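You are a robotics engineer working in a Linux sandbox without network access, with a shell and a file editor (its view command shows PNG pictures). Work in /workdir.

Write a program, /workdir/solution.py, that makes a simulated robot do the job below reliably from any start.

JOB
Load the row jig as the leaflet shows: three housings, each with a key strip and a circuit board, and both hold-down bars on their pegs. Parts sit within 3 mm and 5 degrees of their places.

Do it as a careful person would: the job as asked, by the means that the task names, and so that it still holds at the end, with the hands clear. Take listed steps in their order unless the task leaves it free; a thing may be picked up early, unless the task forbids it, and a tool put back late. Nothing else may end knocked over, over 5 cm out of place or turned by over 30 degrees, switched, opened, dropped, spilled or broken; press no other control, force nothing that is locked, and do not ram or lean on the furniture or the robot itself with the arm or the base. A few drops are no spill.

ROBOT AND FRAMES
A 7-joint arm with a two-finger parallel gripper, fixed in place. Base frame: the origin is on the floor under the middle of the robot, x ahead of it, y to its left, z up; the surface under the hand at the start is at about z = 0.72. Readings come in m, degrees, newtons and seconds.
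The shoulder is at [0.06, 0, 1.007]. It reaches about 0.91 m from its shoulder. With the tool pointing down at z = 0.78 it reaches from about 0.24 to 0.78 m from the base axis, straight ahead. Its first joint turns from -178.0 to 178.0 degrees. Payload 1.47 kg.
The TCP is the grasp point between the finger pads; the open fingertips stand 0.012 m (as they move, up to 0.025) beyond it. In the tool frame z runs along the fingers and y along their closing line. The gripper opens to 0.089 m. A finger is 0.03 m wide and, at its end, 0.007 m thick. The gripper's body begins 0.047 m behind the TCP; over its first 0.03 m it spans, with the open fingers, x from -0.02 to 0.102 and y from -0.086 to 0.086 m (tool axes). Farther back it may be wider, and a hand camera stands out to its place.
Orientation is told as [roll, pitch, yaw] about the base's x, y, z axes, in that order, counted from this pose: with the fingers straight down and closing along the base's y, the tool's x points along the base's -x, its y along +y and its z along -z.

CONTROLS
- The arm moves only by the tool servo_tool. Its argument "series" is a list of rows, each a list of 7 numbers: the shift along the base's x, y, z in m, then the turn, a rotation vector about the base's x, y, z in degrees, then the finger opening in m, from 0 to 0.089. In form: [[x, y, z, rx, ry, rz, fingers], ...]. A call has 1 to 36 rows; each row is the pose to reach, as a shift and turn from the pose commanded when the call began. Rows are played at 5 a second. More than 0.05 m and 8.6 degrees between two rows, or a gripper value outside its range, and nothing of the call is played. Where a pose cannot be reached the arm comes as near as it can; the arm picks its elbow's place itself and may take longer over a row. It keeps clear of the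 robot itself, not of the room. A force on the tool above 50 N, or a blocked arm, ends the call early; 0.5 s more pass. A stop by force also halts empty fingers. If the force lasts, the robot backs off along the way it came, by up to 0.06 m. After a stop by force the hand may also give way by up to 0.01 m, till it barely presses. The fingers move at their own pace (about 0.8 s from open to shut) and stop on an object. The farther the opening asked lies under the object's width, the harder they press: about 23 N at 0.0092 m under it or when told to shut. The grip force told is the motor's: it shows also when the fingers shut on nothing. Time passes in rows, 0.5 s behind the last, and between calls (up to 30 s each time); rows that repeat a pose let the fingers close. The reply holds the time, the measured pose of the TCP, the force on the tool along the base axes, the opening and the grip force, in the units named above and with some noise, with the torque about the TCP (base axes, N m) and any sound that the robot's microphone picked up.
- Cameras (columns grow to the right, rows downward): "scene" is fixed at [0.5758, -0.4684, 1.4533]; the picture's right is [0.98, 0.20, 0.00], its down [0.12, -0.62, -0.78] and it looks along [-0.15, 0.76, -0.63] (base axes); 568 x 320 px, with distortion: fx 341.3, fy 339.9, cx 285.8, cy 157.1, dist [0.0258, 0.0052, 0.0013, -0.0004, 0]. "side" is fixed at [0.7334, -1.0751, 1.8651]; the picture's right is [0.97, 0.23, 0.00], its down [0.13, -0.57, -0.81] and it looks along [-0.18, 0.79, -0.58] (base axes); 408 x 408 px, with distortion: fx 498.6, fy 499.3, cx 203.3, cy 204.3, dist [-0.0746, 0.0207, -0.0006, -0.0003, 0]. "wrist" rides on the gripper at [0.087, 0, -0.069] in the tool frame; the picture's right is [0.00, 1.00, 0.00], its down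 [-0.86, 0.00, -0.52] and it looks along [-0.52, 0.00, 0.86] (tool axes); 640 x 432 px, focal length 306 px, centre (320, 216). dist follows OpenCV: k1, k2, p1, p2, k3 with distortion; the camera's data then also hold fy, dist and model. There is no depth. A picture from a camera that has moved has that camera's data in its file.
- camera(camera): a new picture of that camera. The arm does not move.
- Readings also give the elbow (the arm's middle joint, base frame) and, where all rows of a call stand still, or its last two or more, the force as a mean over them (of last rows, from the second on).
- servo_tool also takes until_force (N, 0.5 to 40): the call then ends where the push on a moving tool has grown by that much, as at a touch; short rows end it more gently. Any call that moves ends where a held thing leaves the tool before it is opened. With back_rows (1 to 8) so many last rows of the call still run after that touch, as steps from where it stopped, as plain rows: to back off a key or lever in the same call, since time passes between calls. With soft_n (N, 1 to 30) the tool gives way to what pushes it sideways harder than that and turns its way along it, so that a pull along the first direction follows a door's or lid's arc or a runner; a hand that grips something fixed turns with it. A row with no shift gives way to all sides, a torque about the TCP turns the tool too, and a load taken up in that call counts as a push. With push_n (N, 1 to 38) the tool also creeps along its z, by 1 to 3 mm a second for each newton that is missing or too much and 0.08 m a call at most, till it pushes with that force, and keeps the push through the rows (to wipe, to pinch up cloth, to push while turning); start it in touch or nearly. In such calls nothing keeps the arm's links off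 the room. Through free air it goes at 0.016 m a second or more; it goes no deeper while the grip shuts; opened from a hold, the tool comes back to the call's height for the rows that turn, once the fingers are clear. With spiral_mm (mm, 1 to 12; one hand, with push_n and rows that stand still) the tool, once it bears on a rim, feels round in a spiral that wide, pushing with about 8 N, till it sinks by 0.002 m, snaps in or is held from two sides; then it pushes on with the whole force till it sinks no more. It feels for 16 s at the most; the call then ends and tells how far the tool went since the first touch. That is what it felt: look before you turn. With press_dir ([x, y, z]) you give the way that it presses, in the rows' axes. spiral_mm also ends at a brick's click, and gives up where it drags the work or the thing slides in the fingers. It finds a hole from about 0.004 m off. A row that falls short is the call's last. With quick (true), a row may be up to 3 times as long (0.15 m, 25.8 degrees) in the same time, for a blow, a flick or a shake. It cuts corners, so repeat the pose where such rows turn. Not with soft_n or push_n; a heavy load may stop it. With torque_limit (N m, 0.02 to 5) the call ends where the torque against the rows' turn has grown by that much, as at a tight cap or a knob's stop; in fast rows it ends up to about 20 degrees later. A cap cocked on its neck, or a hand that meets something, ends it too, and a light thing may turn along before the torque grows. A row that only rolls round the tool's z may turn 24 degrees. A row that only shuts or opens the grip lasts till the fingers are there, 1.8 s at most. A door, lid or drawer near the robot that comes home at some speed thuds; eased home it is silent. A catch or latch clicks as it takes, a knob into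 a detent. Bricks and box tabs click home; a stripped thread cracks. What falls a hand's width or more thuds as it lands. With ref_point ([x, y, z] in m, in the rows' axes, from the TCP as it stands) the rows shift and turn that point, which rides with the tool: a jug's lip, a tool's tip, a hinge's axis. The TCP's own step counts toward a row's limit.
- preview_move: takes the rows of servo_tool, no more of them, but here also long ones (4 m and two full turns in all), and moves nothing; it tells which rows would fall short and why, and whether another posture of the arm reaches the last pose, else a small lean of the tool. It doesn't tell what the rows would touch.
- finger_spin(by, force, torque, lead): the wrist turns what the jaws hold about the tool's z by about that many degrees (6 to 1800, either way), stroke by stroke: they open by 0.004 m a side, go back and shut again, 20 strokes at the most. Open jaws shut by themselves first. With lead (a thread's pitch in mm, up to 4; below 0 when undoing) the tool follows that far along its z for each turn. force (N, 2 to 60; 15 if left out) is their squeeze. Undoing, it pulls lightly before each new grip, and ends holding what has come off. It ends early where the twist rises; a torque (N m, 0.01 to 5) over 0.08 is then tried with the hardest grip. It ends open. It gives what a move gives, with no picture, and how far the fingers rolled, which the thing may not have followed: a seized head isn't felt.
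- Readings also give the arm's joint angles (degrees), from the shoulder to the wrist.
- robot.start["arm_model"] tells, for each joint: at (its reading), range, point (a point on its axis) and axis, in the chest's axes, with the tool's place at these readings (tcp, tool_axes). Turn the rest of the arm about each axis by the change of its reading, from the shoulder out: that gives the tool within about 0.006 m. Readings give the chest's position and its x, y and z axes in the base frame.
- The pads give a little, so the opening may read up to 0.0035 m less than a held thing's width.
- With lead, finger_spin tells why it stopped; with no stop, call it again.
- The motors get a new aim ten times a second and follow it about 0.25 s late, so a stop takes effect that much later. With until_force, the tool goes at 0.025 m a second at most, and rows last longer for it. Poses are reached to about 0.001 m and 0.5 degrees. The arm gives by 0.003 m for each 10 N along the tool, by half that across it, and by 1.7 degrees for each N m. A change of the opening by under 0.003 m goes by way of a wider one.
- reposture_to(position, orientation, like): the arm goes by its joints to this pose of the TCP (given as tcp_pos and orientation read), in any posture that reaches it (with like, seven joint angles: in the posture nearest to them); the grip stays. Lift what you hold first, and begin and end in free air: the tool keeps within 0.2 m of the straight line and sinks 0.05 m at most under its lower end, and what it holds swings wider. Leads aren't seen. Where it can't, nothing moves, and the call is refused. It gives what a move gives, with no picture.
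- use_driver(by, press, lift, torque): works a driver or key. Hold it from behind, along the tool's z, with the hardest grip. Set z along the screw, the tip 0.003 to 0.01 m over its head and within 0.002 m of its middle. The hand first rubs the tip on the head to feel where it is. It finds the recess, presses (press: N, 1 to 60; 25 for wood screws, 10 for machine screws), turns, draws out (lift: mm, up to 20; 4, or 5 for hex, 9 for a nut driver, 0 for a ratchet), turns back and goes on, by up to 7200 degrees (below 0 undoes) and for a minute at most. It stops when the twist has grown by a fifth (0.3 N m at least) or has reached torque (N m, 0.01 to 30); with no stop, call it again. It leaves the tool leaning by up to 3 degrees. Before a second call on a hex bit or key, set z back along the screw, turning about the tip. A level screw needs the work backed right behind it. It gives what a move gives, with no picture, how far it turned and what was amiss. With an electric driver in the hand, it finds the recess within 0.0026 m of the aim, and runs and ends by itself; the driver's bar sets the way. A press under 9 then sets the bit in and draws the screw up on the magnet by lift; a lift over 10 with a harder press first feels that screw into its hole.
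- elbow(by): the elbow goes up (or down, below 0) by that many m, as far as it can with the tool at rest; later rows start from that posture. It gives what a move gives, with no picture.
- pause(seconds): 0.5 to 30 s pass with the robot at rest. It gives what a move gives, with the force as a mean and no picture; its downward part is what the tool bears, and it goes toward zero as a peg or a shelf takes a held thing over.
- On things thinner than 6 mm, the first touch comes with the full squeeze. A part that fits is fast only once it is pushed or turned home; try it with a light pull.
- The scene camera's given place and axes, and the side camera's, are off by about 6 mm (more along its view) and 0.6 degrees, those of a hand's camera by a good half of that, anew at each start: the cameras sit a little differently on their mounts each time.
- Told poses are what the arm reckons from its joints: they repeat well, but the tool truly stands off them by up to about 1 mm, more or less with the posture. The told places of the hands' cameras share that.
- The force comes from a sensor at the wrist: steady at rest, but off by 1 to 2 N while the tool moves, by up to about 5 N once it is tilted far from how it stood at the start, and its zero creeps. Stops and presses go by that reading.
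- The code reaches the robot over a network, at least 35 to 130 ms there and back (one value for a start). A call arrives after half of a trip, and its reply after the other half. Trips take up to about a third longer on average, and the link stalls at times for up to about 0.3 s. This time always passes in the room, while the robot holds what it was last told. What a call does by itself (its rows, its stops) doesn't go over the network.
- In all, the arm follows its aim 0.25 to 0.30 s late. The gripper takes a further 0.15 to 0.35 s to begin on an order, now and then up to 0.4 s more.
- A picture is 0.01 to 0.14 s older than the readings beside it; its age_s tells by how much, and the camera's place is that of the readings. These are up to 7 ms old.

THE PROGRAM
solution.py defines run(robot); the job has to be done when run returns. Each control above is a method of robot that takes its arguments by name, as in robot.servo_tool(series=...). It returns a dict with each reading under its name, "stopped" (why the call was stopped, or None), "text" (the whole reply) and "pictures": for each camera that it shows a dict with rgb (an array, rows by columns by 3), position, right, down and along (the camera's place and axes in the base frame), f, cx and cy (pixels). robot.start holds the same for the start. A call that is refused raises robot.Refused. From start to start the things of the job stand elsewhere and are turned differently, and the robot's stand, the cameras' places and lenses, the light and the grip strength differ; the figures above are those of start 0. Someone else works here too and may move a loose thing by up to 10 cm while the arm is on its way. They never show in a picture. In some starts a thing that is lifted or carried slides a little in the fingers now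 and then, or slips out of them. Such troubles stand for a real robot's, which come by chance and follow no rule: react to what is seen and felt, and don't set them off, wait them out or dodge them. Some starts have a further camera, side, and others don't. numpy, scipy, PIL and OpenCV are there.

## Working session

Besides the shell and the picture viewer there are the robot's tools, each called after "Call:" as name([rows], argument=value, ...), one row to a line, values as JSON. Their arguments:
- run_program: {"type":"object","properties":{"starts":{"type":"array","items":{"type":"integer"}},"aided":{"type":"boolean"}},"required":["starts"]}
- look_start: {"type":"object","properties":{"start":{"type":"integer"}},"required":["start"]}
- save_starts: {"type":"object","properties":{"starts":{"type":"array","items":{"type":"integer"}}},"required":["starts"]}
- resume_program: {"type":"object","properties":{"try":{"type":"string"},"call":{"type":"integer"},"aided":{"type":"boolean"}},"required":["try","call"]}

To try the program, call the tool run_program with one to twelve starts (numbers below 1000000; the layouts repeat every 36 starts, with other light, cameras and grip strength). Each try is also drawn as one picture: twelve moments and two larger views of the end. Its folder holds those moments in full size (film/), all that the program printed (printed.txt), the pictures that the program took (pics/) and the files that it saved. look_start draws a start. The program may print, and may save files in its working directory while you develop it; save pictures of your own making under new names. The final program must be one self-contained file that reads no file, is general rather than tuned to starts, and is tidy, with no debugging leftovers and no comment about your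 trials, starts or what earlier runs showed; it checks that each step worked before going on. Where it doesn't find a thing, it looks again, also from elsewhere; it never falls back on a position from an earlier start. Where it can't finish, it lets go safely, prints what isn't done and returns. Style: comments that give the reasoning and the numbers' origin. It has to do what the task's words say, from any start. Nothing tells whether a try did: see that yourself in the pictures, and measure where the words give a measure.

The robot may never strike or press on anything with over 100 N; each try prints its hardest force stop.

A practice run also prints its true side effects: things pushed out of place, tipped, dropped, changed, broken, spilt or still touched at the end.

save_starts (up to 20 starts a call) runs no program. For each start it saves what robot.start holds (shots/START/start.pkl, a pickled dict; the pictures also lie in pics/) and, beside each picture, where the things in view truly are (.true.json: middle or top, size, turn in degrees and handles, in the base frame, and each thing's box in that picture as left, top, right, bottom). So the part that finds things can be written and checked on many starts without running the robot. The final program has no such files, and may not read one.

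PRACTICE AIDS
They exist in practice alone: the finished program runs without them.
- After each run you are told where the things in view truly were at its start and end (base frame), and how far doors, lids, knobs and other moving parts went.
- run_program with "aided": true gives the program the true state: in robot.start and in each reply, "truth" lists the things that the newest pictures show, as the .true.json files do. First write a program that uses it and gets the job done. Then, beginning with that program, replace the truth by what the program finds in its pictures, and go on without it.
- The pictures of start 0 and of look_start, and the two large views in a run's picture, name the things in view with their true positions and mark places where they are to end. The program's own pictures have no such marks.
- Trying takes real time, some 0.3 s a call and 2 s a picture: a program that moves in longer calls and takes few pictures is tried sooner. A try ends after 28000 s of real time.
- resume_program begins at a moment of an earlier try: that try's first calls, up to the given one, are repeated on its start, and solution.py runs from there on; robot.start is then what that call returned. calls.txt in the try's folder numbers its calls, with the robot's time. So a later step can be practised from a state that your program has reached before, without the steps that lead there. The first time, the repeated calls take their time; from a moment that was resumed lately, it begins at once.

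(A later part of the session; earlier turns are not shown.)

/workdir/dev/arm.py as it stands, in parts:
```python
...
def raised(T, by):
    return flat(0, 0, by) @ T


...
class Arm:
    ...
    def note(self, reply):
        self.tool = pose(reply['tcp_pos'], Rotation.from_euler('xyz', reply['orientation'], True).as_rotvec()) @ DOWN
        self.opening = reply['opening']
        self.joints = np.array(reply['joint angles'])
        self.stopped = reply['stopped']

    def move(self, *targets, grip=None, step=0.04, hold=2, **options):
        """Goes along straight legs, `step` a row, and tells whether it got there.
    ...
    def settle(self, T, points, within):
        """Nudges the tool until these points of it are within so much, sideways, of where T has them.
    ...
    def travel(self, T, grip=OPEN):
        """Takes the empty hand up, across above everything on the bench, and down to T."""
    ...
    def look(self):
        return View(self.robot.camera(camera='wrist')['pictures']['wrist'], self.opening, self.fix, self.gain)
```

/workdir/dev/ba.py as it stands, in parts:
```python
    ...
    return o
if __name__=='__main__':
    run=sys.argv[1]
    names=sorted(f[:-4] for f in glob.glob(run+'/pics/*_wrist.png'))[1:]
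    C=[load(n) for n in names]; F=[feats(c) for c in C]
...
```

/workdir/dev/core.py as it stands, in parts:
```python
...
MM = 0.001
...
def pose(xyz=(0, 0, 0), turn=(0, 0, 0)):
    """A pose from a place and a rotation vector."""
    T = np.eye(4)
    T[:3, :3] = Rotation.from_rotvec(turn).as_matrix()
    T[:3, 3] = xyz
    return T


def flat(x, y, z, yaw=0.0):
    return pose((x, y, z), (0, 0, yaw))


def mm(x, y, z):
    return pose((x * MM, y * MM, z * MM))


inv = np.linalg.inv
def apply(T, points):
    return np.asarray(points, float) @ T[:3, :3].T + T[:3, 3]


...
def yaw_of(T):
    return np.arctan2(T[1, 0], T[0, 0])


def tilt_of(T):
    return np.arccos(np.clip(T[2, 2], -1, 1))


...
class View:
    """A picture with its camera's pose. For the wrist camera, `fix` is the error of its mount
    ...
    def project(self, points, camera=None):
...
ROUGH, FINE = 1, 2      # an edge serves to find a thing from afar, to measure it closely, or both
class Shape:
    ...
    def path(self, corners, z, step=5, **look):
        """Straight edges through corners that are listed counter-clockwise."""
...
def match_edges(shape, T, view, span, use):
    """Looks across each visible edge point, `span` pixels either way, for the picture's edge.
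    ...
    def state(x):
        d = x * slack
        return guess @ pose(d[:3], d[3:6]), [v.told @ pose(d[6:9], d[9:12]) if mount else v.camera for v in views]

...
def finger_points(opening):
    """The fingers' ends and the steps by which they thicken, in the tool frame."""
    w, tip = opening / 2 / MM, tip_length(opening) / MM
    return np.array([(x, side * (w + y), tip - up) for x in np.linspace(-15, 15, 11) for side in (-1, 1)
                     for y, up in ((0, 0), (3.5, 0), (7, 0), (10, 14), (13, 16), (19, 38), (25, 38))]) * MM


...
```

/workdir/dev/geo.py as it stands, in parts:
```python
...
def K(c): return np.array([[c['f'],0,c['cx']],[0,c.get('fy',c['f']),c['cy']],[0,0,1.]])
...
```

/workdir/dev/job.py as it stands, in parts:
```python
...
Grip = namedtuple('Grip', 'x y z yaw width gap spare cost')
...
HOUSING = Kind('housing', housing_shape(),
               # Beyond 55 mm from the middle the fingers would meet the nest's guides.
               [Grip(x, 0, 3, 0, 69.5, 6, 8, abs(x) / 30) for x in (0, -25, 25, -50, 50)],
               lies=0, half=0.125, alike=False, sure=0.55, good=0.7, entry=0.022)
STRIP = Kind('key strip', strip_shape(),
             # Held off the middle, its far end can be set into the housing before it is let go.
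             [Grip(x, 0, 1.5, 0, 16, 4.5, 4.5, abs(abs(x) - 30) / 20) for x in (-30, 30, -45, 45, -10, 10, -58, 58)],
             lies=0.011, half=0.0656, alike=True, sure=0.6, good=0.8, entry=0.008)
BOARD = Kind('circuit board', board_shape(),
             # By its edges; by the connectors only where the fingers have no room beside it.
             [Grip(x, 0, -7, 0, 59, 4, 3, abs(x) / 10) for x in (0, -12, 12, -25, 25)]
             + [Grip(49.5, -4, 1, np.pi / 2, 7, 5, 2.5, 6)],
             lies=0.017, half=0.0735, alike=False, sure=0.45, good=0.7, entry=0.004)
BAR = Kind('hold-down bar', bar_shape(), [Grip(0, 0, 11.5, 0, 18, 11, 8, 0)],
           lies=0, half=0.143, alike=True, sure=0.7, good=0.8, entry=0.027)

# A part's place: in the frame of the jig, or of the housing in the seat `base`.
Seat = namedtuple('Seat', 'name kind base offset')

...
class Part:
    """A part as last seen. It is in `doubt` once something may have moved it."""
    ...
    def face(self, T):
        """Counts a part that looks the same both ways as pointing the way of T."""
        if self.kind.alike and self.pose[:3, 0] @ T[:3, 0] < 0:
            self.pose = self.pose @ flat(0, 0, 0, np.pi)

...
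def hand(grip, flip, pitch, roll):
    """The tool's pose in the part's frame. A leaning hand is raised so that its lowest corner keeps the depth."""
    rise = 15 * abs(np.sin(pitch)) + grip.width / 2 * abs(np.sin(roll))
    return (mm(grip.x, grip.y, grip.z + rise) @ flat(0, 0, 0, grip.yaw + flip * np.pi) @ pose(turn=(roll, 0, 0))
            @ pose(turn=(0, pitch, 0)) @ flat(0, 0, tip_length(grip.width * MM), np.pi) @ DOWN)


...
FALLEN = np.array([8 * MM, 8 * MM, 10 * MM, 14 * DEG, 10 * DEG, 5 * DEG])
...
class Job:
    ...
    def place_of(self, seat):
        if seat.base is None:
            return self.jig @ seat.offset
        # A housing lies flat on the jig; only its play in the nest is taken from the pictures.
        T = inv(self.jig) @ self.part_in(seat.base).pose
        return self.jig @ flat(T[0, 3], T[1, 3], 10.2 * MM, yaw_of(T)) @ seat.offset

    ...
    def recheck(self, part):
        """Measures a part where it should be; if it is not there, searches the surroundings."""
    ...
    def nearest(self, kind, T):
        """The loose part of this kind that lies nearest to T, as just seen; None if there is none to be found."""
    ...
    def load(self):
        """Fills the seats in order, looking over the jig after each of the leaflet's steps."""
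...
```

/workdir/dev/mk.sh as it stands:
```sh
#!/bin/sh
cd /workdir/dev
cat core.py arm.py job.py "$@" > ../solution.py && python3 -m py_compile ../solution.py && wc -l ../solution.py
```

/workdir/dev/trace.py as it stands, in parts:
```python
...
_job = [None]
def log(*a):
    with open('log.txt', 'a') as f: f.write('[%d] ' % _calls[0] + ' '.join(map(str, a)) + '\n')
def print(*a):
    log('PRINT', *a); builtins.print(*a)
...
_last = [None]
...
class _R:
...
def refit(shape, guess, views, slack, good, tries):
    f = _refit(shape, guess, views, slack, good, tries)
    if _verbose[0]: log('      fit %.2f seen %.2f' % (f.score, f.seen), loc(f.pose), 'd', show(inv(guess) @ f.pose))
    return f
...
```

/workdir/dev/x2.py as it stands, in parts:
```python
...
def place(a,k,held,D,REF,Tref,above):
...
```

```bash
cd /workdir; cut -c1-210 runs/014_start11/log.txt | head -120
```

```text
[4]     swing J [-65.0, -16.3, 48.5, 141.9, 15.7, 50.0, 62.0]
[12] jig True 430.6 -70.2 719.4 -0.1 0.0 -90.1 fix -0.9 -0.2 -7.9 0.3 -0.0 0.0 [0.86 0.86 0.96] cpu 0.6
[12] sweep False
[20]     swing J [28.1, 0.2, -64.6, 118.8, 17.9, 74.8, -133.2]
[28]   scan housing cpu 2.3 ['(-334.1 -115.2 0.4 0.0 0.1 -7.2)', '(-332.6 102.9 0.3 0.7 0.1 -177.3)', '(-309.3 2.2 0.7 0.0 0.0 -2.1)']
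[28]   scan key strip cpu 1.9 ['(260.4 74.6 11.5 1.8 -0.2 0.7)', '(262.3 108.1 11.6 1.8 -0.2 -0.5)', '(264.4 141.7 11.6 1.8 -0.3 0.3)', '(607.5 -73.6 12.2 72.0 -0.1 88.0)']
[28]   scan circuit board cpu 2.2 ['(261.7 17.5 17.0 0.9 -0.1 -0.8)', '(261.8 -137.8 17.7 -0.5 0.1 -1.0)', '(261.9 -60.2 16.9 -1.0 -1.1 1.6)']
[28]   scan hold-down bar cpu 0.7 ['(408.7 -15.1 -0.1 0.9 -0.1 100.1)', '(491.5 -17.2 0.6 -0.3 -0.1 91.9)']
[28] FILL front housing t 47.3
[28]   grip (-309.3 2.2 0.7 0.0 0.0 -2.1) (0, 0, 3, 0, 69.5) 0.0 0.0 21.6 0.0 -0.0 -0.0 short 0.0 stretch 0.567
[30]       fit 0.78 seen 0.89 (-309.3 2.6 0.5 0.1 0.0 -2.1) d -0.1 0.4 -0.3 0.0 -0.0 -0.0
[35]     watch True (-309.2 2.9 19.8 -0.1 -0.3 -2.2) slide -0.3 -0.5 -0.7 -0.1 -0.3 -0.2 g 0.069 J3,7 [7.8, -52.0]
[37]     watch True (-0.1 -88.0 38.2 -0.3 -0.2 -0.2) slide 0.1 0.1 -0.2 0.1 -0.1 -0.1 g 0.069 J3,7 [-17.1, -99.4]
[43]     watch True (0.4 -87.9 32.6 -0.2 -0.2 0.3) slide 0.0 0.0 -0.1 0.1 -0.0 -0.0 g 0.069 J3,7 [-17.4, -100.3]
[45]     watch True (0.5 -87.6 9.9 0.2 -0.2 0.2) slide 0.0 0.0 0.0 0.0 -0.1 0.0 g 0.069 J3,7 [-18.1, -103.5]
[45]   put True 0.5 0.4 -0.3 0.2 -0.2 0.2
[47]   recheck housing (0.0 -88.0 10.2 -0.0 0.0 -0.0)
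[54]       fit 0.84 seen 2.71 (0.4 -87.9 10.0 0.3 -0.1 0.2) d 0.4 0.1 -0.2 0.3 -0.1 0.2
[54] DONE front housing True 0.4 0.1 -0.2 0.3 -0.1 0.2
[54] FILL middle housing t 92.8
[54]   grip (-332.6 102.9 0.3 0.7 0.1 -177.3) (0, 0, 3, 0, 69.5) 0.0 0.0 21.6 0.0 -0.0 180.0 short 0.0 stretch 0.724
[56]       fit 0.84 seen 0.89 (-332.8 103.5 0.2 0.7 0.2 -177.4) d 0.2 -0.6 -0.1 -0.0 0.0 -0.1
[61]     watch True (-332.6 104.0 20.6 0.3 0.3 -177.2) slide 0.0 -0.0 -0.4 -0.5 0.1 -0.1 g 0.069 J3,7 [-15.7, -72.9]
[64]     watch True (-0.3 -0.1 31.2 -1.0 0.1 -0.1) slide -0.1 -0.2 -5.5 -0.6 0.4 -0.0 g 0.0694 J3,7 [-65.7, 62.1]
[66]     watch True (0.3 -0.3 10.0 0.0 0.1 0.0) slide -0.0 -0.0 0.0 -0.0 0.1 0.0 g 0.0694 J3,7 [-56.2, 55.4]
[66]   put True 0.3 -0.3 -0.2 0.0 0.1 0.0
[68]   recheck housing (0.0 -0.0 10.2 -0.0 0.0 -0.0)
[71]     swing J [109.8, 37.2, -116.4, 150.8, 17.6, 44.7, 66.9]
[79]       fit 0.81 seen 2.73 (0.8 -0.3 10.1 0.3 -0.1 -0.0) d 0.8 -0.3 -0.1 0.3 -0.1 -0.0
[79] DONE middle housing True 0.8 -0.3 -0.1 0.3 -0.1 -0.0
[79] FILL back housing t 134.0
[79]   grip (-334.1 -115.2 0.4 0.0 0.1 -7.2) (0, 0, 3, 0, 69.5) 0.0 0.0 21.6 0.0 -0.0 -0.0 short 0.0 stretch 0.450
[81]       fit 0.75 seen 0.89 (-334.1 -114.6 0.1 0.1 0.1 -7.1) d -0.0 0.6 -0.2 0.0 -0.0 0.0
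[86]     watch True (-334.4 -114.2 19.5 0.3 -0.1 -7.3) slide 0.0 -0.4 -0.3 0.2 -0.3 0.1 g 0.0694 J3,7 [-38.0, -46.6]
[88]     watch True (0.5 87.8 37.4 0.0 -0.2 0.2) slide 0.1 0.0 -0.1 -0.0 -0.1 -0.0 g 0.0694 J3,7 [-41.2, -117.6]
[90]     watch True (-0.0 88.5 32.2 -0.0 -0.3 0.2) slide 0.1 -0.0 -0.0 -0.1 -0.1 -0.0 g 0.0694 J3,7 [-40.3, -118.1]
[91]     STOP stopped in row 7: the force on the tool changed by as much as was aske F [-0.4, 0.1, -1.2] g 0.0694 J [30.3, 26.1, -38.1, 128.3, 29.1, 34.4, -119.5]
[92]     watch True (0.2 88.4 17.7 -0.1 -0.5 0.1) slide 0.0 -0.0 0.0 -0.0 -0.2 -0.0 g 0.0694 J3,7 [-38.1, -119.5]
[95]     watch True (0.1 88.5 32.7 -0.3 -0.3 0.1) slide 0.1 0.0 -0.1 0.0 -0.0 -0.0 g 0.0694 J3,7 [-39.7, -118.0]
[96]     STOP stopped in row 7: the force on the tool changed by as much as was aske F [-1.8, 0.8, -1.1] g 0.0694 J [29.4, 25.7, -37.4, 128.5, 29.2, 34.1, -119.7]
[97]     watch True (0.4 88.6 18.0 0.3 -0.2 -0.1) slide -0.0 -0.0 -0.0 -0.0 -0.0 -0.0 g 0.0694 J3,7 [-37.4, -119.7]
[102]     watch True (0.2 88.3 32.3 0.1 -0.0 0.1) slide 0.0 0.0 -0.1 0.0 -0.1 -0.0 g 0.0694 J3,7 [-38.8, -118.2]
[104]     watch True (-0.1 88.7 10.2 0.0 -0.2 0.0) slide -0.0 -0.0 0.1 -0.1 0.0 0.1 g 0.0694 J3,7 [-35.8, -120.1]
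[104]   put True -0.1 0.7 -0.0 0.0 -0.2 0.0
[106]   recheck housing (0.0 88.0 10.2 -0.0 0.0 -0.0)
[113]       fit 0.87 seen 2.71 (-0.5 88.4 10.2 0.5 -0.2 -0.0) d -0.5 0.4 -0.0 0.5 -0.2 -0.0
[113] DONE back housing True -0.5 0.4 -0.0 0.5 -0.2 -0.0
[113] inspect
[119]       fit 0.85 seen 2.58 (0.3 -88.0 10.5 -0.2 0.2 0.1) d -0.1 -0.1 0.6 -0.4 0.2 -0.0
[119]       fit 0.80 seen 2.90 (0.3 -0.8 10.3 0.5 -0.1 -0.1) d -0.5 -0.5 0.2 0.2 -0.0 -0.0
[119]       fit 0.86 seen 2.35 (-0.2 88.3 10.3 0.4 -0.2 -0.0) d 0.3 -0.1 0.2 -0.1 -0.0 -0.0
[119] FILL front key strip t 186.3
[119]   grip (260.4 74.6 11.5 1.8 -0.2 0.7) (-30, 0, 1.5, 0, 16) -30.0 0.0 26.5 0.0 -0.0 180.0 short 0.0 stretch 0.699
[121]       fit 0.98 seen 1.00 (260.3 74.7 11.7 1.8 -0.3 0.6) d -0.1 0.1 0.1 0.0 -0.0 -0.0
[123]     STOP stopped in row 6: the force on the tool changed by as much as was aske F [0.0, 0.3, 0.4] g 0.0246 J [-8.7, 32.9, -26.9, 113.4, 25.3, 37.9, 37.4]
[126]     watch True (260.3 75.2 31.3 1.7 -0.1 0.6) slide 0.1 0.0 0.3 -0.1 -0.1 -0.4 g 0.016 J3,7 [-28.2, 38.6]
[128]     watch True (-0.2 -67.3 46.2 -0.0 9.9 0.4) slide 0.2 0.1 -0.2 -0.1 0.7 0.1 g 0.016 J3,7 [-17.0, 67.1]
[130]     watch True (0.3 -66.4 33.1 -0.2 9.3 0.3) slide -0.1 -0.0 -0.2 -0.0 0.3 0.0 g 0.016 J3,7 [-16.8, 66.7]
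[131]     STOP stopped in row 5: the force on the tool changed by as much as was aske F [0.6, 0.1, -0.4] g 0.016 J [4.8, -6.5, -16.3, 160.5, 12.6, 27.7, 67.5]
[132]     watch True (-0.3 -66.0 27.7 -0.0 8.0 -0.3) slide -0.1 -0.0 0.0 0.0 -0.6 -0.1 g 0.016 J3,7 [-16.3, 67.5]
[135]     watch True (-0.3 -65.9 31.3 -0.0 11.8 0.3) slide -0.3 0.1 -2.4 -0.0 3.1 0.2 g 0.016 J3,7 [-16.8, 66.6]
[139]     watch True (-0.4 -66.4 31.9 -0.1 8.3 0.3) slide -0.0 -0.0 -0.0 -0.0 0.0 0.0 g 0.016 J3,7 [-14.0, 73.9]
[141]     watch True (1.2 -66.5 23.0 -0.2 7.7 -0.2) slide -0.0 0.0 -0.0 -0.0 0.0 -0.0 g 0.016 J3,7 [-13.7, 74.3]
[141]   put True 1.0 0.2 9.3 -0.2 7.7 -0.3
[143]   recheck key strip (0.2 -66.8 13.7 0.0 0.0 0.1)
[150]       fit 0.97 seen 3.00 (1.2 -66.0 12.9 2.5 -0.2 -0.2) d 1.0 0.8 -0.8 2.5 -0.2 -0.3
[150] DONE front key strip True 1.0 0.8 -0.8 2.5 -0.2 -0.3
[150] FILL middle key strip t 227.0
[150]   grip (262.3 108.1 11.6 1.8 -0.2 -0.5) (-30, 0, 1.5, 0, 16) -30.0 0.0 26.5 0.0 -0.0 180.0 short 0.0 stretch 0.744
[152]       fit 0.99 seen 1.00 (262.2 108.4 11.6 1.8 -0.3 -0.4) d -0.1 0.4 -0.0 0.0 -0.1 0.0
[157]     watch True (262.3 108.5 32.2 1.8 -0.2 -0.3) slide -0.0 0.1 0.2 -0.1 0.1 -0.2 g 0.016 J3,7 [15.8, 65.5]
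[159]     watch True (-0.2 20.2 49.0 -0.2 10.8 -0.2) slide 0.1 0.0 0.2 -0.1 -0.2 0.0 g 0.016 J3,7 [33.8, 68.3]
[163]     watch True (-0.3 21.0 36.2 -0.3 10.7 -0.2) slide 0.0 -0.0 0.1 -0.1 -0.1 0.0 g 0.016 J3,7 [33.1, 69.2]
[164]     STOP stopped in row 6: the force on the tool changed by as much as was aske F [0.4, 0.2, -0.1] g 0.016 J [-48.2, 10.1, 37.1, 143.4, 8.9, 30.6, 70.8]
[165]     watch True (0.3 21.4 28.5 0.1 10.0 0.0) slide 0.0 -0.0 0.2 -0.1 -0.5 -0.1 g 0.016 J3,7 [37.1, 70.8]
[165]   put True -0.0 1.0 14.8 0.1 10.0 0.1
[167]   recheck key strip (0.3 20.4 13.7 0.0 0.0 -0.1)
[170]     swing J [-53.6, -18.9, 46.1, 147.4, -10.8, 43.0, 89.0]
[178]       fit 0.96 seen 3.00 (-0.4 21.2 19.1 0.8 -0.3 0.1) d -0.7 0.7 5.4 0.8 -0.3 0.1
[178]   grip (-0.4 21.2 19.1 0.8 -0.3 0.1) (30, 0, 1.5, 0, 16) 30.0 0.0 26.5 0.0 -0.0 -0.0 short 4.5 stretch 0.500
[180]     swing J [65.8, -30.6, -75.6, 136.3, -36.5, 57.0, -76.4]
[184]       fit 0.90 seen 1.00 (-0.9 21.1 18.9 0.8 -0.2 0.0) d -0.5 -0.1 -0.2 0.0 0.0 -0.1
[188] PRINT middle key strip: the fingers did not close on it
[188]   recheck key strip (-0.9 21.1 18.9 0.8 -0.2 0.0)
[195]       fit 0.90 seen 3.00 (0.5 25.6 18.1 27.2 -0.2 -0.2) d 1.5 4.6 -0.9 26.4 0.1 -0.2
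[195]   grip (0.5 25.6 18.1 27.2 -0.2 -0.2) (30, 0, 1.5, 0, 16) 30.0 0.0 26.5 0.0 -0.0 -0.0 short 4.5 stretch 0.352
[197]     swing J [-11.1, -21.6, -3.4, 162.7, 22.6, 13.3, -125.2]
[201]       fit 0.98 seen 0.90 (0.5 25.8 18.0 27.2 -0.2 -0.1) d -0.1 0.2 -0.2 0.0 -0.0 0.1
[203]     STOP stopped in row 2: the force on the tool changed by as much as was aske F [-0.5, 0.8, 1.6] g 0.025 J [103.0, -16.2, -118.3, 163.6, 18.6, -18.5, -128.3]
[203] PRINT middle key strip: the fingers meet something
[203]   recheck key strip (0.5 25.8 18.0 27.2 -0.2 -0.1)
[206]     swing J [25.7, -1.1, -56.4, 131.0, 19.6, 62.1, -131.7]
[214]       fit 0.96 seen 3.00 (0.8 27.2 18.0 30.0 -0.3 0.0) d 0.3 1.2 -0.7 2.8 0.0 0.1
[214]   grip (0.8 27.2 18.0 30.0 -0.3 0.0) (30, 0, 1.5, 0, 16) 30.0 2.2 27.1 -5.0 -0.0 -0.0 short 4.5 stretch 0.362
[216]     swing J [-2.8, -21.6, -14.4, 161.5, 5.8, 15.6, -112.7]
[220]       fit 0.99 seen 0.90 (0.9 27.4 17.9 30.0 -0.2 -0.1) d 0.1 0.2 -0.2 0.0 0.0 -0.1
[222]     STOP stopped in row 2: the force on the tool changed by as much as was aske F [-0.4, 0.3, 1.3] g 0.0246 J [104.0, -15.4, -116.1, 161.3, 30.6, -14.8, -137.1]
[222] PRINT middle key strip: the fingers meet something
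[222]   recheck key strip (0.9 27.4 17.9 30.0 -0.2 -0.1)
[229]       fit 0.96 seen 3.00 (0.8 26.9 18.0 30.2 -0.2 0.0) d -0.1 -0.3 0.4 0.1 0.0 0.0
[229]   grip (0.8 26.9 18.0 30.2 -0.2 0.0) (-30, 0, 1.5, 0, 16) -30.0 2.2 27.1 5.0 -0.0 180.0 short 4.5 stretch 0.342
[231]       fit 1.00 seen 0.93 (1.1 27.3 18.5 30.2 -0.2 -0.0) d 0.4 0.5 0.2 0.0 -0.0 -0.0
[233]     STOP stopped in row 3: the force on the tool changed by as much as was aske F [-0.4, 0.6, 1.7] g 0.025 J [16.4, 9.1, -12.0, 145.8, 126.0, -0.7, -31.2]
[233] PRINT middle key strip: the fingers meet something
[233]   recheck key strip (1.1 27.3 18.5 30.2 -0.2 -0.0)
[238]     swing J [-51.0, 4.8, 53.6, 128.0, -31.2, 54.3, 112.0]
[244]       fit 0.94 seen 3.00 (1.2 27.3 18.1 29.9 -0.2 0.1) d 0.1 -0.2 -0.3 -0.2 0.0 0.1
[244]   grip (1.2 27.3 18.1 29.9 -0.2 0.1) (45, 0, 1.5, 0, 16) 45.0 2.2 27.1 -5.0 -0.0 -0.0 short 4.5 stretch 0.371
[246]     swing J [37.7, -37.8, -64.7, 156.1, -54.6, 27.9, -72.2]
[250]       fit 0.98 seen 0.85 (0.3 27.2 18.0 29.9 -0.2 -0.1) d -1.0 -0.1 -0.0 0.0 -0.0 -0.1
[252]     STOP stopped in row 3: the force on the tool changed by as much as was aske F [-0.5, 0.7, 3.1] g 0.025 J [-78.3, 17.4, 67.0, 157.6, 48.3, -13.1, -155.1]
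[252] PRINT middle key strip: the fingers meet something
[252]   recheck key strip (0.3 27.2 18.0 29.9 -0.2 -0.1)
[255]     swing J [-146.9, 1.0, 116.5, 130.7, 19.4, 62.0, -131.4]
[261]     swing J [-149.1, -13.1, 126.5, 120.2, 33.4, 64.6, -130.8]
[267]       fit 0.95 seen 3.00 (0.8 26.9 17.8 29.1 -0.2 -0.0) d 0.5 -0.4 -0.0 -0.9 0.0 0.0
[267]   grip (0.8 26.9 17.8 29.1 -0.2 -0.0) (-45, 0, 1.5, 0, 16) -45.0 2.2 27.1 5.0 -0.0 180.0 short 4.5 stretch 0.344
[269]     swing J [-46.2, -31.8, 48.2, 159.3, 53.2, 27.8, 47.8]
[273]       fit 1.00 seen 0.85 (0.8 26.9 18.0 29.1 -0.2 0.0) d -0.0 0.1 0.1 0.0 -0.0 0.0
[275]     STOP stopped in row 3: the force on the tool changed by as much as was aske F [-0.4, 1.1, 2.3] g 0.025 J [5.6, 9.8, 1.4, 143.9, 129.7, -4.2, -33.3]
```

```bash
cd /workdir; grep -h -B3 "strip in housing" runs/01[01]_*/log.txt | grep -E "endfit|strip in" | paste - - | awk '$3>0.5' | sed 's/.*strip in housing//' ; grep -h "^s touchfit" runs/01[01]_*/log.txt | awk '$3>0.5'; ls runs/014_start11/pics | grep png | sed -n 60,75p | tr '\n' ' '; sed -n 160,190p runs/014_start11/calls.txt | tr '\n' ';'
```

```text
 [-1.41, 21.23, 4.23, -0.14, 1.01, 0.11]
 [0.28, 21.18, 3.68, 1.1, -0.77, -0.06]
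 [-0.0, 21.04, 4.08, 0.75, -0.76, 0.06]
 [-0.73, 21.54, 3.4, 1.01, 0.79, 0.6]
 [0.62, 21.28, 3.97, 0.91, -1.15, -0.32]
 [1.16, 21.72, 4.66, 1.27, -0.85, 0.17]
 [-0.07, 21.21, 3.86, 1.76, -1.11, 0.26]
 [-0.34, 21.62, 4.35, 1.04, -0.73, 0.18]
 [0.67, 21.12, 4.23, 1.15, -0.81, -0.03]
 [1.11, 20.33, 3.85, 0.27, -0.75, -0.44]
 [0.89, 21.58, 3.98, 0.96, -1.22, -0.2]
 [0.42, 21.15, 3.83, 1.12, -0.86, 0.19]
 [0.34, 21.46, 4.16, 0.93, -0.69, 0.17]
 [-0.17, 20.67, 3.98, 1.25, -0.9, -0.14]
 [0.61, 21.25, 3.66, 0.79, -0.98, -0.04]
 [-0.46, 22.7, 4.15, 1.57, -0.67, -0.37]
 [-0.08, 20.67, 4.11, 1.49, -1.03, 0.11]
 [0.23, 21.74, 4.19, 1.12, -0.81, -0.08]
s touchfit 0.65 0.88 [-1.48, 0.24, 11.9, 0.91, -0.23, 0.01]
s touchfit 0.64 0.88 [-0.19, 0.78, 11.06, -0.01, -0.12, -0.1]
s touchfit 0.63 0.89 [-0.08, 0.42, 12.12, -0.36, -0.25, 0.08]
s touchfit 0.83 0.89 [-1.95, 0.09, 24.47, 0.72, 0.64, -0.1]
s touchfit 0.66 0.89 [-0.68, 0.78, 12.83, -0.05, 0.12, 0.05]
s touchfit 0.61 0.89 [0.48, 0.31, 11.43, 0.29, -0.19, -0.01]
s touchfit 0.6 0.89 [-0.75, 0.74, 12.12, -0.07, -0.02, -0.14]
s touchfit 0.61 0.89 [-0.85, 1.66, 12.12, 0.37, -0.01, -0.02]
s touchfit 0.61 0.89 [-0.12, 1.24, 12.3, -0.32, 0.06, -0.37]
s touchfit 0.61 0.89 [1.16, 0.4, 10.94, -0.05, -0.11, -0.02]
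s touchfit 0.61 0.89 [0.41, -0.35, 10.77, 0.03, -0.25, 0.02]
s touchfit 0.61 0.89 [0.59, 0.06, 11.16, -0.08, -0.19, 0.02]
s touchfit 0.59 0.88 [0.15, 1.08, 15.78, 0.04, -0.14, 0.25]
s touchfit 0.63 0.88 [2.41, 0.52, 18.86, -0.04, -0.42, -0.09]
s touchfit 0.62 0.88 [-0.44, 1.44, 14.36, 0.08, -0.4, 0.12]
s touchfit 0.61 0.89 [0.01, -0.37, 15.42, 0.24, -0.29, -0.03]
s touchfit 0.61 0.89 [0.07, -0.2, 15.83, -0.04, -0.24, -0.09]
s touchfit 0.62 0.89 [0.86, -0.05, 14.73, 0.06, -0.22, 0.16]
s touchfit 0.59 0.89 [0.13, 0.88, 16.61, 0.13, -0.19, -0.34]
s touchfit 0.61 0.89 [-0.07, 1.38, 16.86, 0.24, -0.08, -0.07]
s touchfit 0.62 0.89 [0.07, 1.01, 15.75, -0.16, -0.17, -0.01]
205_wrist.png 207_wrist.png 209_wrist.png 216_wrist.png 224_wrist.png 226_wrist.png 228_wrist.png 235_wrist.png 244_wrist.png 246_wrist.png 249_wrist.png 255_wrist.png 261_wrist.png 263_wrist.png 265_wrist.png 267_wrist.png 160 244.4 s servo_tool;161 245.7 s servo_tool;162 246.9 s servo_tool;163 247.0 s camera;164 248.8 s servo_tool;165 248.9 s camera;166 250.7 s servo_tool;167 251.9 s servo_tool;168 252.8 s servo_tool;169 255.1 s servo_tool;170 255.9 s servo_tool;171 258.0 s reposture_to;172 259.1 s pause;173 260.4 s servo_tool;174 260.5 s camera;175 262.5 s servo_tool;176 262.6 s camera;177 264.7 s servo_tool;178 265.0 s camera;179 271.2 s servo_tool;180 272.2 s servo_tool;181 274.5 s reposture_to;182 275.6 s pause;183 277.1 s servo_tool;184 277.2 s camera;185 279.9 s servo_tool;186 281.6 s servo_tool;187 287.2 s servo_tool;188 288.9 s servo_tool;189 289.9 s servo_tool;190 291.9 s servo_tool;
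```

```bash
cd /workdir/dev; cat > state.py <<'E'
# usage: state.py run call -> prints a python snippet that rebuilds the job at that call
import sys,pickle,numpy as np
t=pickle.load(open(f'/workdir/runs/{sys.argv[1]}/trace.pkl','rb')); call=int(sys.argv[2])
s=[s for s in t['states']+[t['end']] if s['call']<=call][-1]
L=lambda T:'np.array(%s)'%np.round(T,7).tolist()
print(f'''
# state at call {s['call']} ({s.get('what')})
def restore(robot):
    job = Job(robot); K = {{k.name: k for k in KINDS}}
    job.jig = {L(s['jig'])}; job.arm.fix = {L(s['fix'])}; job.arm.gain = {L(s['gain'])}
    job.homes = [{', '.join('(K[%r], %s)'%(k,L(T)) for k,T in s['homes'])}]
    job.arm.grip = job.arm.opening''')
for k,T,seat,doubt in s['parts']:
    print(f"    p = Part(K[{k!r}], {L(T)}); p.seat, p.doubt = {seat!r}, {doubt}; job.parts.append(p)")
print('    return job')
E
cat > pics.py <<'E'
# helpers: the views of a traced run
import glob,pickle,sys
sys.path.insert(0,'/workdir/dev')
exec(open('/workdir/dev/core.py').read()+open('/workdir/dev/arm.py').read()+open('/workdir/dev/job.py').read())
import geo
np.set_printoptions(suppress=True,linewidth=200)
def show(T): return np.r_[T[:3,3]*1000, Rotation.from_matrix(T[:3,:3]).as_euler('xyz',degrees=True)].round(1)
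class Run:
    def __init__(s,name):
        s.d=glob.glob(f'/workdir/runs/{name}')[0]; s.t=pickle.load(open(s.d+'/trace.pkl','rb'))
        s.files=[f[:-4] for f in sorted(glob.glob(s.d+'/pics/*_wrist.png'),key=lambda f:int(f.split('/')[-1].split('_')[0]))]
        s.files=s.files[len(s.files)-len(s.t['pics']):]
        s.calls=[p['call'] for p in s.t['pics']]; e=s.t['end']; s.J,s.fix,s.gain=e['jig'],e['fix'],e['gain']
    def index(s,call): return max(i for i,c in enumerate(s.calls) if c<=call)
    def view(s,i): return View(geo.load(s.files[i]),s.t['pics'][i]['opening'],s.fix,s.gain)
    def views(s,call,n=1): i=s.index(call); return [s.view(k) for k in range(i-n+1,i+1)]
def draw(view, items, scale=2, gain=1.0):
    im=np.clip(view.rgb*gain,0,255).astype(np.uint8)[...,::-1]
    im=cv2.resize(im,None,fx=scale,fy=scale,interpolation=cv2.INTER_CUBIC)
    for shape,T in items:
        pts,normal,found,clear,_=match_edges(shape,T,view,1.5,FINE)
        for p,n,f,c in zip(view.project(apply(T,pts)),normal,found,clear):
            ok=c>0.3 and np.linalg.norm(p-f)<1
            q=(p+0.5)*scale-0.5; t=np.array([-n[1],n[0]])*2.5
            cv2.line(im,tuple(np.int32((q-t)*16)),tuple(np.int32((q+t)*16)),(0,255,255) if ok else (255,0,255),1,cv2.LINE_AA,4)
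    return im
def crop(view,P,half=110,scale=2.2,gain=1.4,items=()):
    im=draw(view,items,scale,gain); u,v=(view.project(np.array(P)[None])[0]*scale).astype(int); h=int(half*scale)
    im=cv2.copyMakeBorder(im,h,h,h,h,0); u=np.clip(u,0,im.shape[1]-2*h); v=np.clip(v,0,im.shape[0]-2*h)
    return im[v:v+2*h,u:u+2*h].copy()
def sheet(ims,cols,out='/workdir/view/a.png'):
    ims=list(ims)
    while len(ims)%cols: ims.append(ims[0]*0)
    cv2.imwrite(out,np.vstack([np.hstack(ims[i:i+cols]) for i in range(0,len(ims),cols)]))
if __name__=='__main__':
    # pics.py run:call[:u,v] ...
    ims=[]
    for a in sys.argv[1:]:
        a=a.split(':'); r=Run(a[0]); v=r.views(int(a[1]))[0]
        im=crop(v,apply(r.J,np.array([*map(float,a[2].split(',')),20])*MM)) if len(a)>2 else draw(v,[],0.8,1.25)
        cv2.putText(im,':'.join(a[:2]),(5,15),0,0.5,(0,255,255),1); ims.append(im)
    sheet(ims,min(3,len(ims)))
E
python3 - <<'E'
s=open('/workdir/dev/job.py').read()
s=s.replace("\n# A part's place:","KINDS = [HOUSING, STRIP, BOARD, BAR]\n\n# A part's place:")
open('/workdir/dev/job.py','w').write(s)
E
python3 pics.py 014_start11:165:40,21 014_start11:184:10,21 014_start11:201:10,21 014_start11:132:40,-67 014_start11:141:40,-67 014_start11:146:0,-67
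```

```text
(no output)
```

View /workdir/view/a.png

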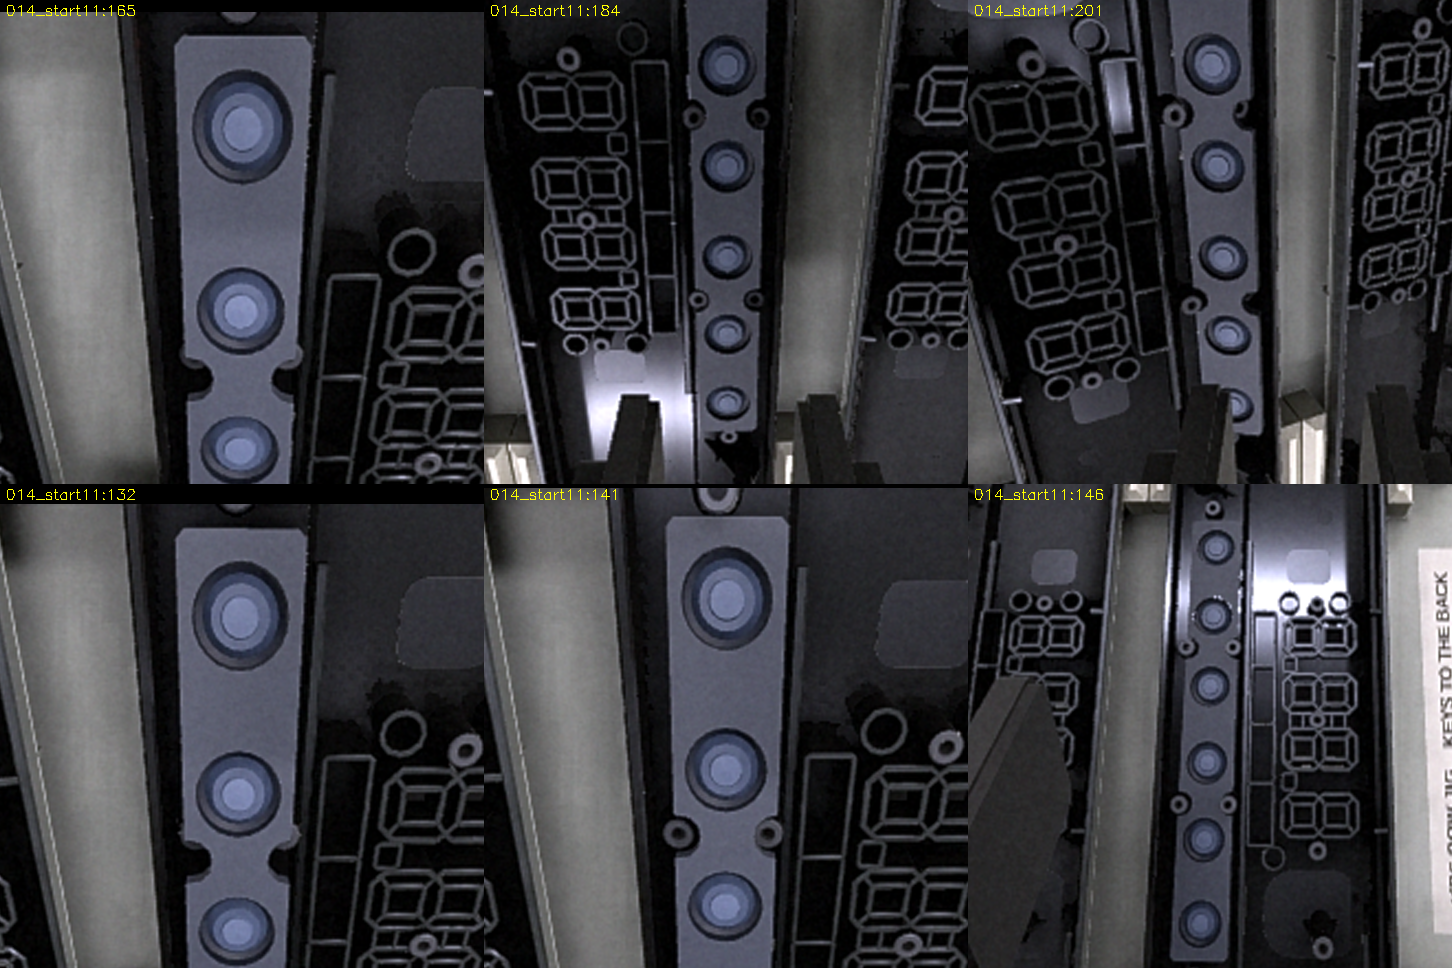

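```bash
cd /workdir/dev; python3 state.py 014_start11 178 > st.py; cat > p1.py <<'E'
def run(robot):
    robot=_R(robot); job=restore(robot); _job[0]=job; arm=job.arm
    seat=job.seats[4]; place=job.place_of(seat)
    part=job.nearest(STRIP,place); job.recheck(part); part.face(place)
    log('rel',show(inv(place)@part.pose))
    G=hand(Grip(0,0,8.7,0,0,0,0,0),0,0,0)
    T=flat(*part.pose[:3,3],yaw_of(place))@G
    arm.travel(raised(T,0.02),0)
    arm.move(raised(T,-0.003),step=2*MM,until_force=2); log(show(inv(T)@arm.tool),_last[0]['contact_force'])
    arm.note(robot.servo_tool(series=[[0]*7]*3,push_n=8,spiral_mm=3)); log(_last[0]['text'][:600]); log(show(inv(T)@arm.tool))
    arm.move(raised(arm.tool,0.04))
    job.recheck(part); log('rel',show(inv(place)@part.pose))
    builtins.print(open('log.txt').read())
E
./mk.sh trace.py st.py p1.py
```

```text
1221 ../solution.py
```

Call:
resume_program(try="014_start11", call=178)

```text
start 11: the program ran to its end; ended at 303 s after 17 calls; force stops 0; side effects: none; picture: runs/015_start11/film.png
truly, at the start (base frame, m): control panel housing middle [0.316, 0.264, 0.735], turned -97.0 degrees; rubber key strip middle [0.505, -0.331, 0.735], turned -89.0 degrees; display circuit board middle [0.292, -0.332, 0.738], turned -91.0 degrees; control panel housing middle [0.434, 0.239, 0.735], turned -92.0 degrees; rubber key strip middle [0.538, -0.333, 0.735], turned -90.0 degrees; display circuit board middle [0.37, -0.332, 0.738], turned -89.0 degrees; control panel housing middle [0.535, 0.263, 0.735], turned 93.0 degrees; rubber key strip middle [0.572, -0.335, 0.735], turned -90.0 degrees; display circuit board middle [0.448, -0.332, 0.738], turned -91.0 degrees; hold-down bar middle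 [0.415, -0.479, 0.735], turned -80.0 degrees; hold-down bar middle [0.413, -0.562, 0.735], turned 92.0 degrees; foam parts rest middle [0.42, -0.333, 0.727], turned -90.0 degrees
truly, at the end (base frame, m): control panel housing middle [0.52, -0.07, 0.745], turned -90.0 degrees; rubber key strip middle [0.364, -0.071, 0.737], turned -90.0 degrees; display circuit board middle [0.292, -0.332, 0.738], turned -91.0 degrees; control panel housing middle [0.343, -0.071, 0.745], turned -90.0 degrees; rubber key strip middle [0.453, -0.07, 0.737], turned -90.0 degrees; display circuit board middle [0.37, -0.332, 0.738], turned -89.0 degrees; control panel housing middle [0.431, -0.07, 0.745], turned -90.0 degrees; rubber key strip middle [0.572, -0.335, 0.735], turned -90.0 degrees; display circuit board middle [0.448, -0.332, 0.738], turned -91.0 degrees; hold-down bar middle [0.415, -0.479, 0.735], turned -80.0 degrees; hold-down bar middle [0.413, -0.562, 0.735], turned 92.0 degrees; leaflet middle [0.729, -0.07, 0.853], turned -90.0 degrees; foam parts rest middle [0.42, -0.333, 0.727], turned -90.0 degrees
truly, parts that move: mailer left inner wall turns from 90 (shut) to 0 (open) degrees: 0 at the start, 0 to 0 on the way, 0 at the end
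[0]   recheck key strip (-0.4 21.2 19.1 0.8 -0.3 0.1)
[6]       fit 0.95 seen 3.00 (-0.3 21.3 19.2 1.6 -0.3 0.1) d 0.1 0.1 0.1 0.8 0.0 -0.0
[6] rel -0.6 0.9 5.5 1.6 -0.3 0.1
[8]     STOP stopped in row 13: the force on the tool changed by as much as was ask F [0.0, 0.2, 0.6] g 0.0 J [15.8, 10.2, -24.8, 143.5, 9.5, 27.7, 73.0]
[8] -0.6 -0.8 0.2 -0.2 -0.2 -0.2 [0.0, 0.2, 0.6]
[9] time_s: 294.2
tcp_pos: [0.4547, -0.0726, 0.7661]
orientation: [0.0, -0.2, 90.0]
contact_force: [-4.1, 0.6, 8.3]
mean force: [-3.49, 0.52, 8.2]
wrist_torque: [-0.03, -0.02, 0.01]
opening: 0.0
finger_force: 16.7
joint angles: [14.9, 11.5, -24.1, 143.2, 10.9, 26.8, 71.5]
elbow: [0.1669, 0.0059, 1.2852]
joints allow a turn about the tool's z of: [140.0, -260.0]
the tool went since the first touch: [0.0015, -0.003, -0.0049]
chest position: [-0.0001, 0.0, 1.0069]
chest axes: [[1.0, 0.0, 0.0002], [0.0, 1.0, 0.0], [-0.0002, 0.0, 1.0]]
[9] 2.6 -2.7 5.4 -0.0 -0.2 -0.2
[10]   recheck key strip (-0.3 21.3 19.2 1.6 -0.3 0.1)
[17]       fit 0.98 seen 2.94 (-0.1 22.6 13.7 1.9 -0.5 0.2) d 0.2 1.1 -5.5 0.2 -0.2 0.1
[17] rel -0.4 2.2 0.0 1.9 -0.5 0.3
```

```bash
cd /workdir/dev; python3 state.py 014_start11 195 > st.py; cat > p1.py <<'E'
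def run(robot):
    robot=_R(robot); job=restore(robot); _job[0]=job; arm=job.arm
    seat=job.seats[4]; place=job.place_of(seat)@mm(0,0.8,0)
    part=job.nearest(STRIP,place); job.recheck(part); part.face(place)
    for k in range(3):
        D=inv(place)@part.pose
        log('rel',show(D))
        if D[2,3]<0.0015 and tilt_of(D)<0.08: break
        G=hand(Grip(0,0,0,0,0,0,0,0),0,0,0)
        top=apply(D,(0,0,8.7*MM))
        T=place@flat(top[0],min(top[1]+0.002,0.0025),top[2],yaw_of(D))@G
        arm.travel(raised(T,0.02),0); arm.settle(raised(T,0.02),finger_points(0),0.7*MM)
        arm.move(raised(T,-0.003),step=2*MM,until_force=2); log(show(inv(T)@arm.tool),_last[0]['contact_force'])
        if np.linalg.norm(D[:2,3])>0.002:
            arm.move(flat(*(place[:3,:2]@-D[:2,3]))@arm.tool,step=0.5*MM,push_n=5,hold=3)
        else:
            arm.note(robot.servo_tool(series=[[0]*7]*3,push_n=8,spiral_mm=3))
        log(show(inv(T)@arm.tool),_last[0]['contact_force'],arm.stopped)
        arm.move(raised(arm.tool,0.04))
        job.recheck(part)
    builtins.print(open('log.txt').read())
E
./mk.sh trace.py st.py p1.py
```

```text
1229 ../solution.py
```

Call:
resume_program(try="014_start11", call=195)

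```text
start 11: the program ran to its end; ended at 371 s after 50 calls; force stops 0; side effects: none; picture: runs/016_start11/film.png
truly, at the start (base frame, m): control panel housing middle [0.316, 0.264, 0.735], turned -97.0 degrees; rubber key strip middle [0.505, -0.331, 0.735], turned -89.0 degrees; display circuit board middle [0.292, -0.332, 0.738], turned -91.0 degrees; control panel housing middle [0.434, 0.239, 0.735], turned -92.0 degrees; rubber key strip middle [0.538, -0.333, 0.735], turned -90.0 degrees; display circuit board middle [0.37, -0.332, 0.738], turned -89.0 degrees; control panel housing middle [0.535, 0.263, 0.735], turned 93.0 degrees; rubber key strip middle [0.572, -0.335, 0.735], turned -90.0 degrees; display circuit board middle [0.448, -0.332, 0.738], turned -91.0 degrees; hold-down bar middle [0.415, -0.479, 0.735], turned -80.0 degrees; hold-down bar middle [0.413, -0.562, 0.735], turned 92.0 degrees; foam parts rest middle [0.42, -0.333, 0.727], turned -90.0 degrees
truly, at the end (base frame, m): control panel housing middle [0.52, -0.07, 0.745], turned -90.0 degrees; rubber key strip middle [0.364, -0.071, 0.737], turned -90.0 degrees; display circuit board middle [0.292, -0.332, 0.738], turned -91.0 degrees; control panel housing middle [0.343, -0.071, 0.745], turned -90.0 degrees; rubber key strip middle [0.452, -0.071, 0.74], turned -90.0 degrees; display circuit board middle [0.37, -0.332, 0.738], turned -89.0 degrees; control panel housing middle [0.43, -0.07, 0.745], turned -90.0 degrees; rubber key strip middle [0.572, -0.335, 0.735], turned -90.0 degrees; display circuit board middle [0.448, -0.332, 0.738], turned -91.0 degrees; hold-down bar middle [0.415, -0.479, 0.735], turned -80.0 degrees; hold-down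 bar middle [0.413, -0.562, 0.735], turned 92.0 degrees; leaflet middle [0.729, -0.07, 0.853], turned -90.0 degrees; foam parts rest middle [0.42, -0.333, 0.727], turned -90.0 degrees
[0]   recheck key strip (0.5 25.6 18.1 27.2 -0.2 -0.2)
[6]       fit 0.94 seen 3.00 (0.7 25.9 18.1 30.2 -0.3 -0.0) d 0.1 0.3 -0.2 3.0 -0.1 0.2
[6] rel 0.4 4.7 4.4 30.2 -0.3 0.0
[12]     STOP stopped in row 12: the force on the tool changed by as much as was ask F [-0.2, 0.2, 0.9] g 0.0 J [-49.2, 12.2, 37.2, 142.9, -15.5, 28.4, 91.4]
[12] -0.1 -0.8 -2.1 0.0 -0.1 0.1 [-0.2, 0.2, 0.9]
[13] 0.1 3.2 -2.3 0.2 0.0 0.1 [0.7, -0.1, 4.6] None
[14]   recheck key strip (0.7 25.9 18.1 30.2 -0.3 -0.0)
[19]     swing J [-56.7, 5.6, 59.5, 128.0, -32.0, 54.8, 112.7]
[25]       fit 0.94 seen 3.00 (1.1 24.2 17.6 26.3 -0.5 0.1) d 0.4 -1.7 0.5 -3.9 -0.1 0.1
[25] rel 0.8 3.0 3.9 26.3 -0.5 0.1
[28]     STOP stopped in row 11: the force on the tool changed by as much as was ask F [-0.1, 0.2, 0.7] g 0.0 J [9.1, 9.7, -18.5, 143.5, 6.8, 27.6, 74.9]
[28] -0.6 -0.5 -2.8 0.0 -0.1 0.1 [-0.1, 0.2, 0.7]
[29] -0.6 2.0 -1.4 0.3 -0.1 0.1 [-0.3, 0.7, 5.8] None
[30]   recheck key strip (1.1 24.2 17.6 26.3 -0.5 0.1)
[37]       fit 0.93 seen 3.00 (1.2 23.2 16.8 23.8 -0.3 0.0) d 0.2 -1.3 -0.3 -2.5 0.2 -0.1
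[37] rel 0.9 1.9 3.1 23.8 -0.3 0.1
[41]     STOP stopped in row 11: the force on the tool changed by as much as was ask F [0.3, 0.1, 0.8] g 0.0 J [6.0, 9.4, -15.8, 143.8, 6.1, 27.1, 75.2]
[41] 0.4 -0.2 -3.2 0.2 -0.2 0.0 [0.3, 0.1, 0.8]
[42] -0.1 -0.1 -2.8 0.5 -0.1 0.1 [0.5, -1.6, 5.3] None
[43]   recheck key strip (1.2 23.2 16.8 23.8 -0.3 0.0)
[50]       fit 0.94 seen 3.00 (0.9 22.8 16.4 22.8 -0.2 0.0) d -0.3 -0.5 -0.2 -1.0 0.1 -0.1
```

```bash
cd /workdir/dev; cat > p1.py <<'E'
def run(robot):
    robot=_R(robot); job=restore(robot); _job[0]=job; arm=job.arm
    seat=job.seats[4]; place=job.place_of(seat)@mm(0,0.8,0)
    part=job.nearest(STRIP,place); part.face(place)
    for k in range(3):
        D=inv(place)@part.pose
        log('rel',show(D))
        if D[2,3]<0.0015 and tilt_of(D)<0.08: break
        G=hand(Grip(0,0,0,0,0,0,0,0),0,0,0)
        top=apply(D,(0,0,8.7*MM))
        T=place@flat(top[0],min(top[1]+0.002,0.0025),top[2],yaw_of(D))@G
        arm.travel(raised(T,0.02),0); arm.settle(raised(T,0.02),finger_points(0),0.7*MM)
        arm.move(raised(T,-0.003),step=2*MM,until_force=2); log(show(inv(T)@arm.tool),_last[0]['contact_force'])
        start=arm.tool
        for d,F in (((0,0),10),((0,-6),10),((0,1.5),10),((0,-3),10),((0,1.5),10)):
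            arm.move(flat(*(place[:3,:2]@np.array(d)*MM))@flat(0,0,arm.tool[2,3]-start[2,3])@start,step=0.8*MM,push_n=F,hold=3)
            v=arm.look(); f=refit(STRIP.shape,part.pose,[v],FALLEN,0.9,3); part.pose=f.pose
            log(d,F,show(inv(place)@arm.tool@inv(G)),_last[0]['contact_force'],arm.stopped,'strip %.2f'%f.score,show(inv(place)@f.pose))
        arm.move(raised(arm.tool,0.04))
        job.recheck(part); break
    builtins.print(open('log.txt').read())
E
./mk.sh trace.py st.py p1.py
```

```text
1229 ../solution.py
```

Call:
resume_program(try="014_start11", call=195)

```text
start 11: the program ran to its end; ended at 332 s after 25 calls; force stops 0; side effects: none; picture: runs/017_start11/film.png
truly, at the start (base frame, m): control panel housing middle [0.316, 0.264, 0.735], turned -97.0 degrees; rubber key strip middle [0.505, -0.331, 0.735], turned -89.0 degrees; display circuit board middle [0.292, -0.332, 0.738], turned -91.0 degrees; control panel housing middle [0.434, 0.239, 0.735], turned -92.0 degrees; rubber key strip middle [0.538, -0.333, 0.735], turned -90.0 degrees; display circuit board middle [0.37, -0.332, 0.738], turned -89.0 degrees; control panel housing middle [0.535, 0.263, 0.735], turned 93.0 degrees; rubber key strip middle [0.572, -0.335, 0.735], turned -90.0 degrees; display circuit board middle [0.448, -0.332, 0.738], turned -91.0 degrees; hold-down bar middle [0.415, -0.479, 0.735], turned -80.0 degrees; hold-down bar middle [0.413, -0.562, 0.735], turned 92.0 degrees; foam parts rest middle [0.42, -0.333, 0.727], turned -90.0 degrees
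truly, at the end (base frame, m): control panel housing middle [0.52, -0.07, 0.745], turned -90.0 degrees; rubber key strip middle [0.364, -0.071, 0.737], turned -90.0 degrees; display circuit board middle [0.292, -0.332, 0.738], turned -91.0 degrees; control panel housing middle [0.343, -0.071, 0.745], turned -90.0 degrees; rubber key strip middle [0.452, -0.071, 0.737], turned -90.0 degrees; display circuit board middle [0.37, -0.332, 0.738], turned -89.0 degrees; control panel housing middle [0.431, -0.07, 0.745], turned -90.0 degrees; rubber key strip middle [0.572, -0.335, 0.735], turned -90.0 degrees; display circuit board middle [0.448, -0.332, 0.738], turned -91.0 degrees; hold-down bar middle [0.415, -0.479, 0.735], turned -80.0 degrees; hold-down bar middle [0.413, -0.562, 0.735], turned 92.0 degrees; leaflet middle [0.729, -0.07, 0.853], turned -90.0 degrees; foam parts rest middle [0.42, -0.333, 0.727], turned -90.0 degrees
[0] rel 0.2 4.4 4.4 27.2 -0.2 -0.1
[3]     STOP stopped in row 12: the force on the tool changed by as much as was ask F [0.0, 0.2, 1.0] g 0.0 J [-50.0, 12.2, 38.0, 143.1, -15.9, 28.0, 91.8]
[3] -0.2 -0.7 -1.8 0.3 0.0 0.0 [0.0, 0.2, 1.0]
[5] (0, 0) 10 0.2 4.1 13.7 0.4 -0.0 -0.1 [-2.5, 0.7, 10.0] None strip 0.99 2.0 3.0 6.0 3.9 -1.7 -0.0
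[7] (0, -6) 10 0.2 1.7 13.5 1.1 -0.1 -0.1 [2.8, 0.0, 10.5] None strip 1.00 1.7 1.2 5.6 6.0 -1.3 0.1
[9] (0, 1.5) 10 0.3 1.6 13.7 -0.2 0.1 -0.0 [-0.7, 0.1, 9.4] None strip 1.00 2.0 0.7 5.6 4.0 -1.5 0.2
[11] (0, -3) 10 0.2 1.3 13.5 0.4 -0.0 -0.0 [0.9, 0.4, 10.2] None strip 0.98 2.1 0.9 5.7 5.2 -1.6 0.2
[13] (0, 1.5) 10 -0.4 -0.8 7.8 -0.4 -0.0 -0.0 [-7.7, -0.4, 11.1] None strip 0.96 1.7 0.9 -0.1 1.0 -1.6 -0.2
[14]   recheck key strip (2.0 22.1 13.6 1.0 -1.6 -0.3)
[17]     swing J [-53.9, -18.0, 46.1, 146.4, -11.6, 43.9, 89.7]
[25]       fit 0.98 seen 3.00 (0.9 21.7 13.3 1.8 -0.2 -0.2) d -1.1 -0.5 -0.3 0.8 1.3 0.0
```

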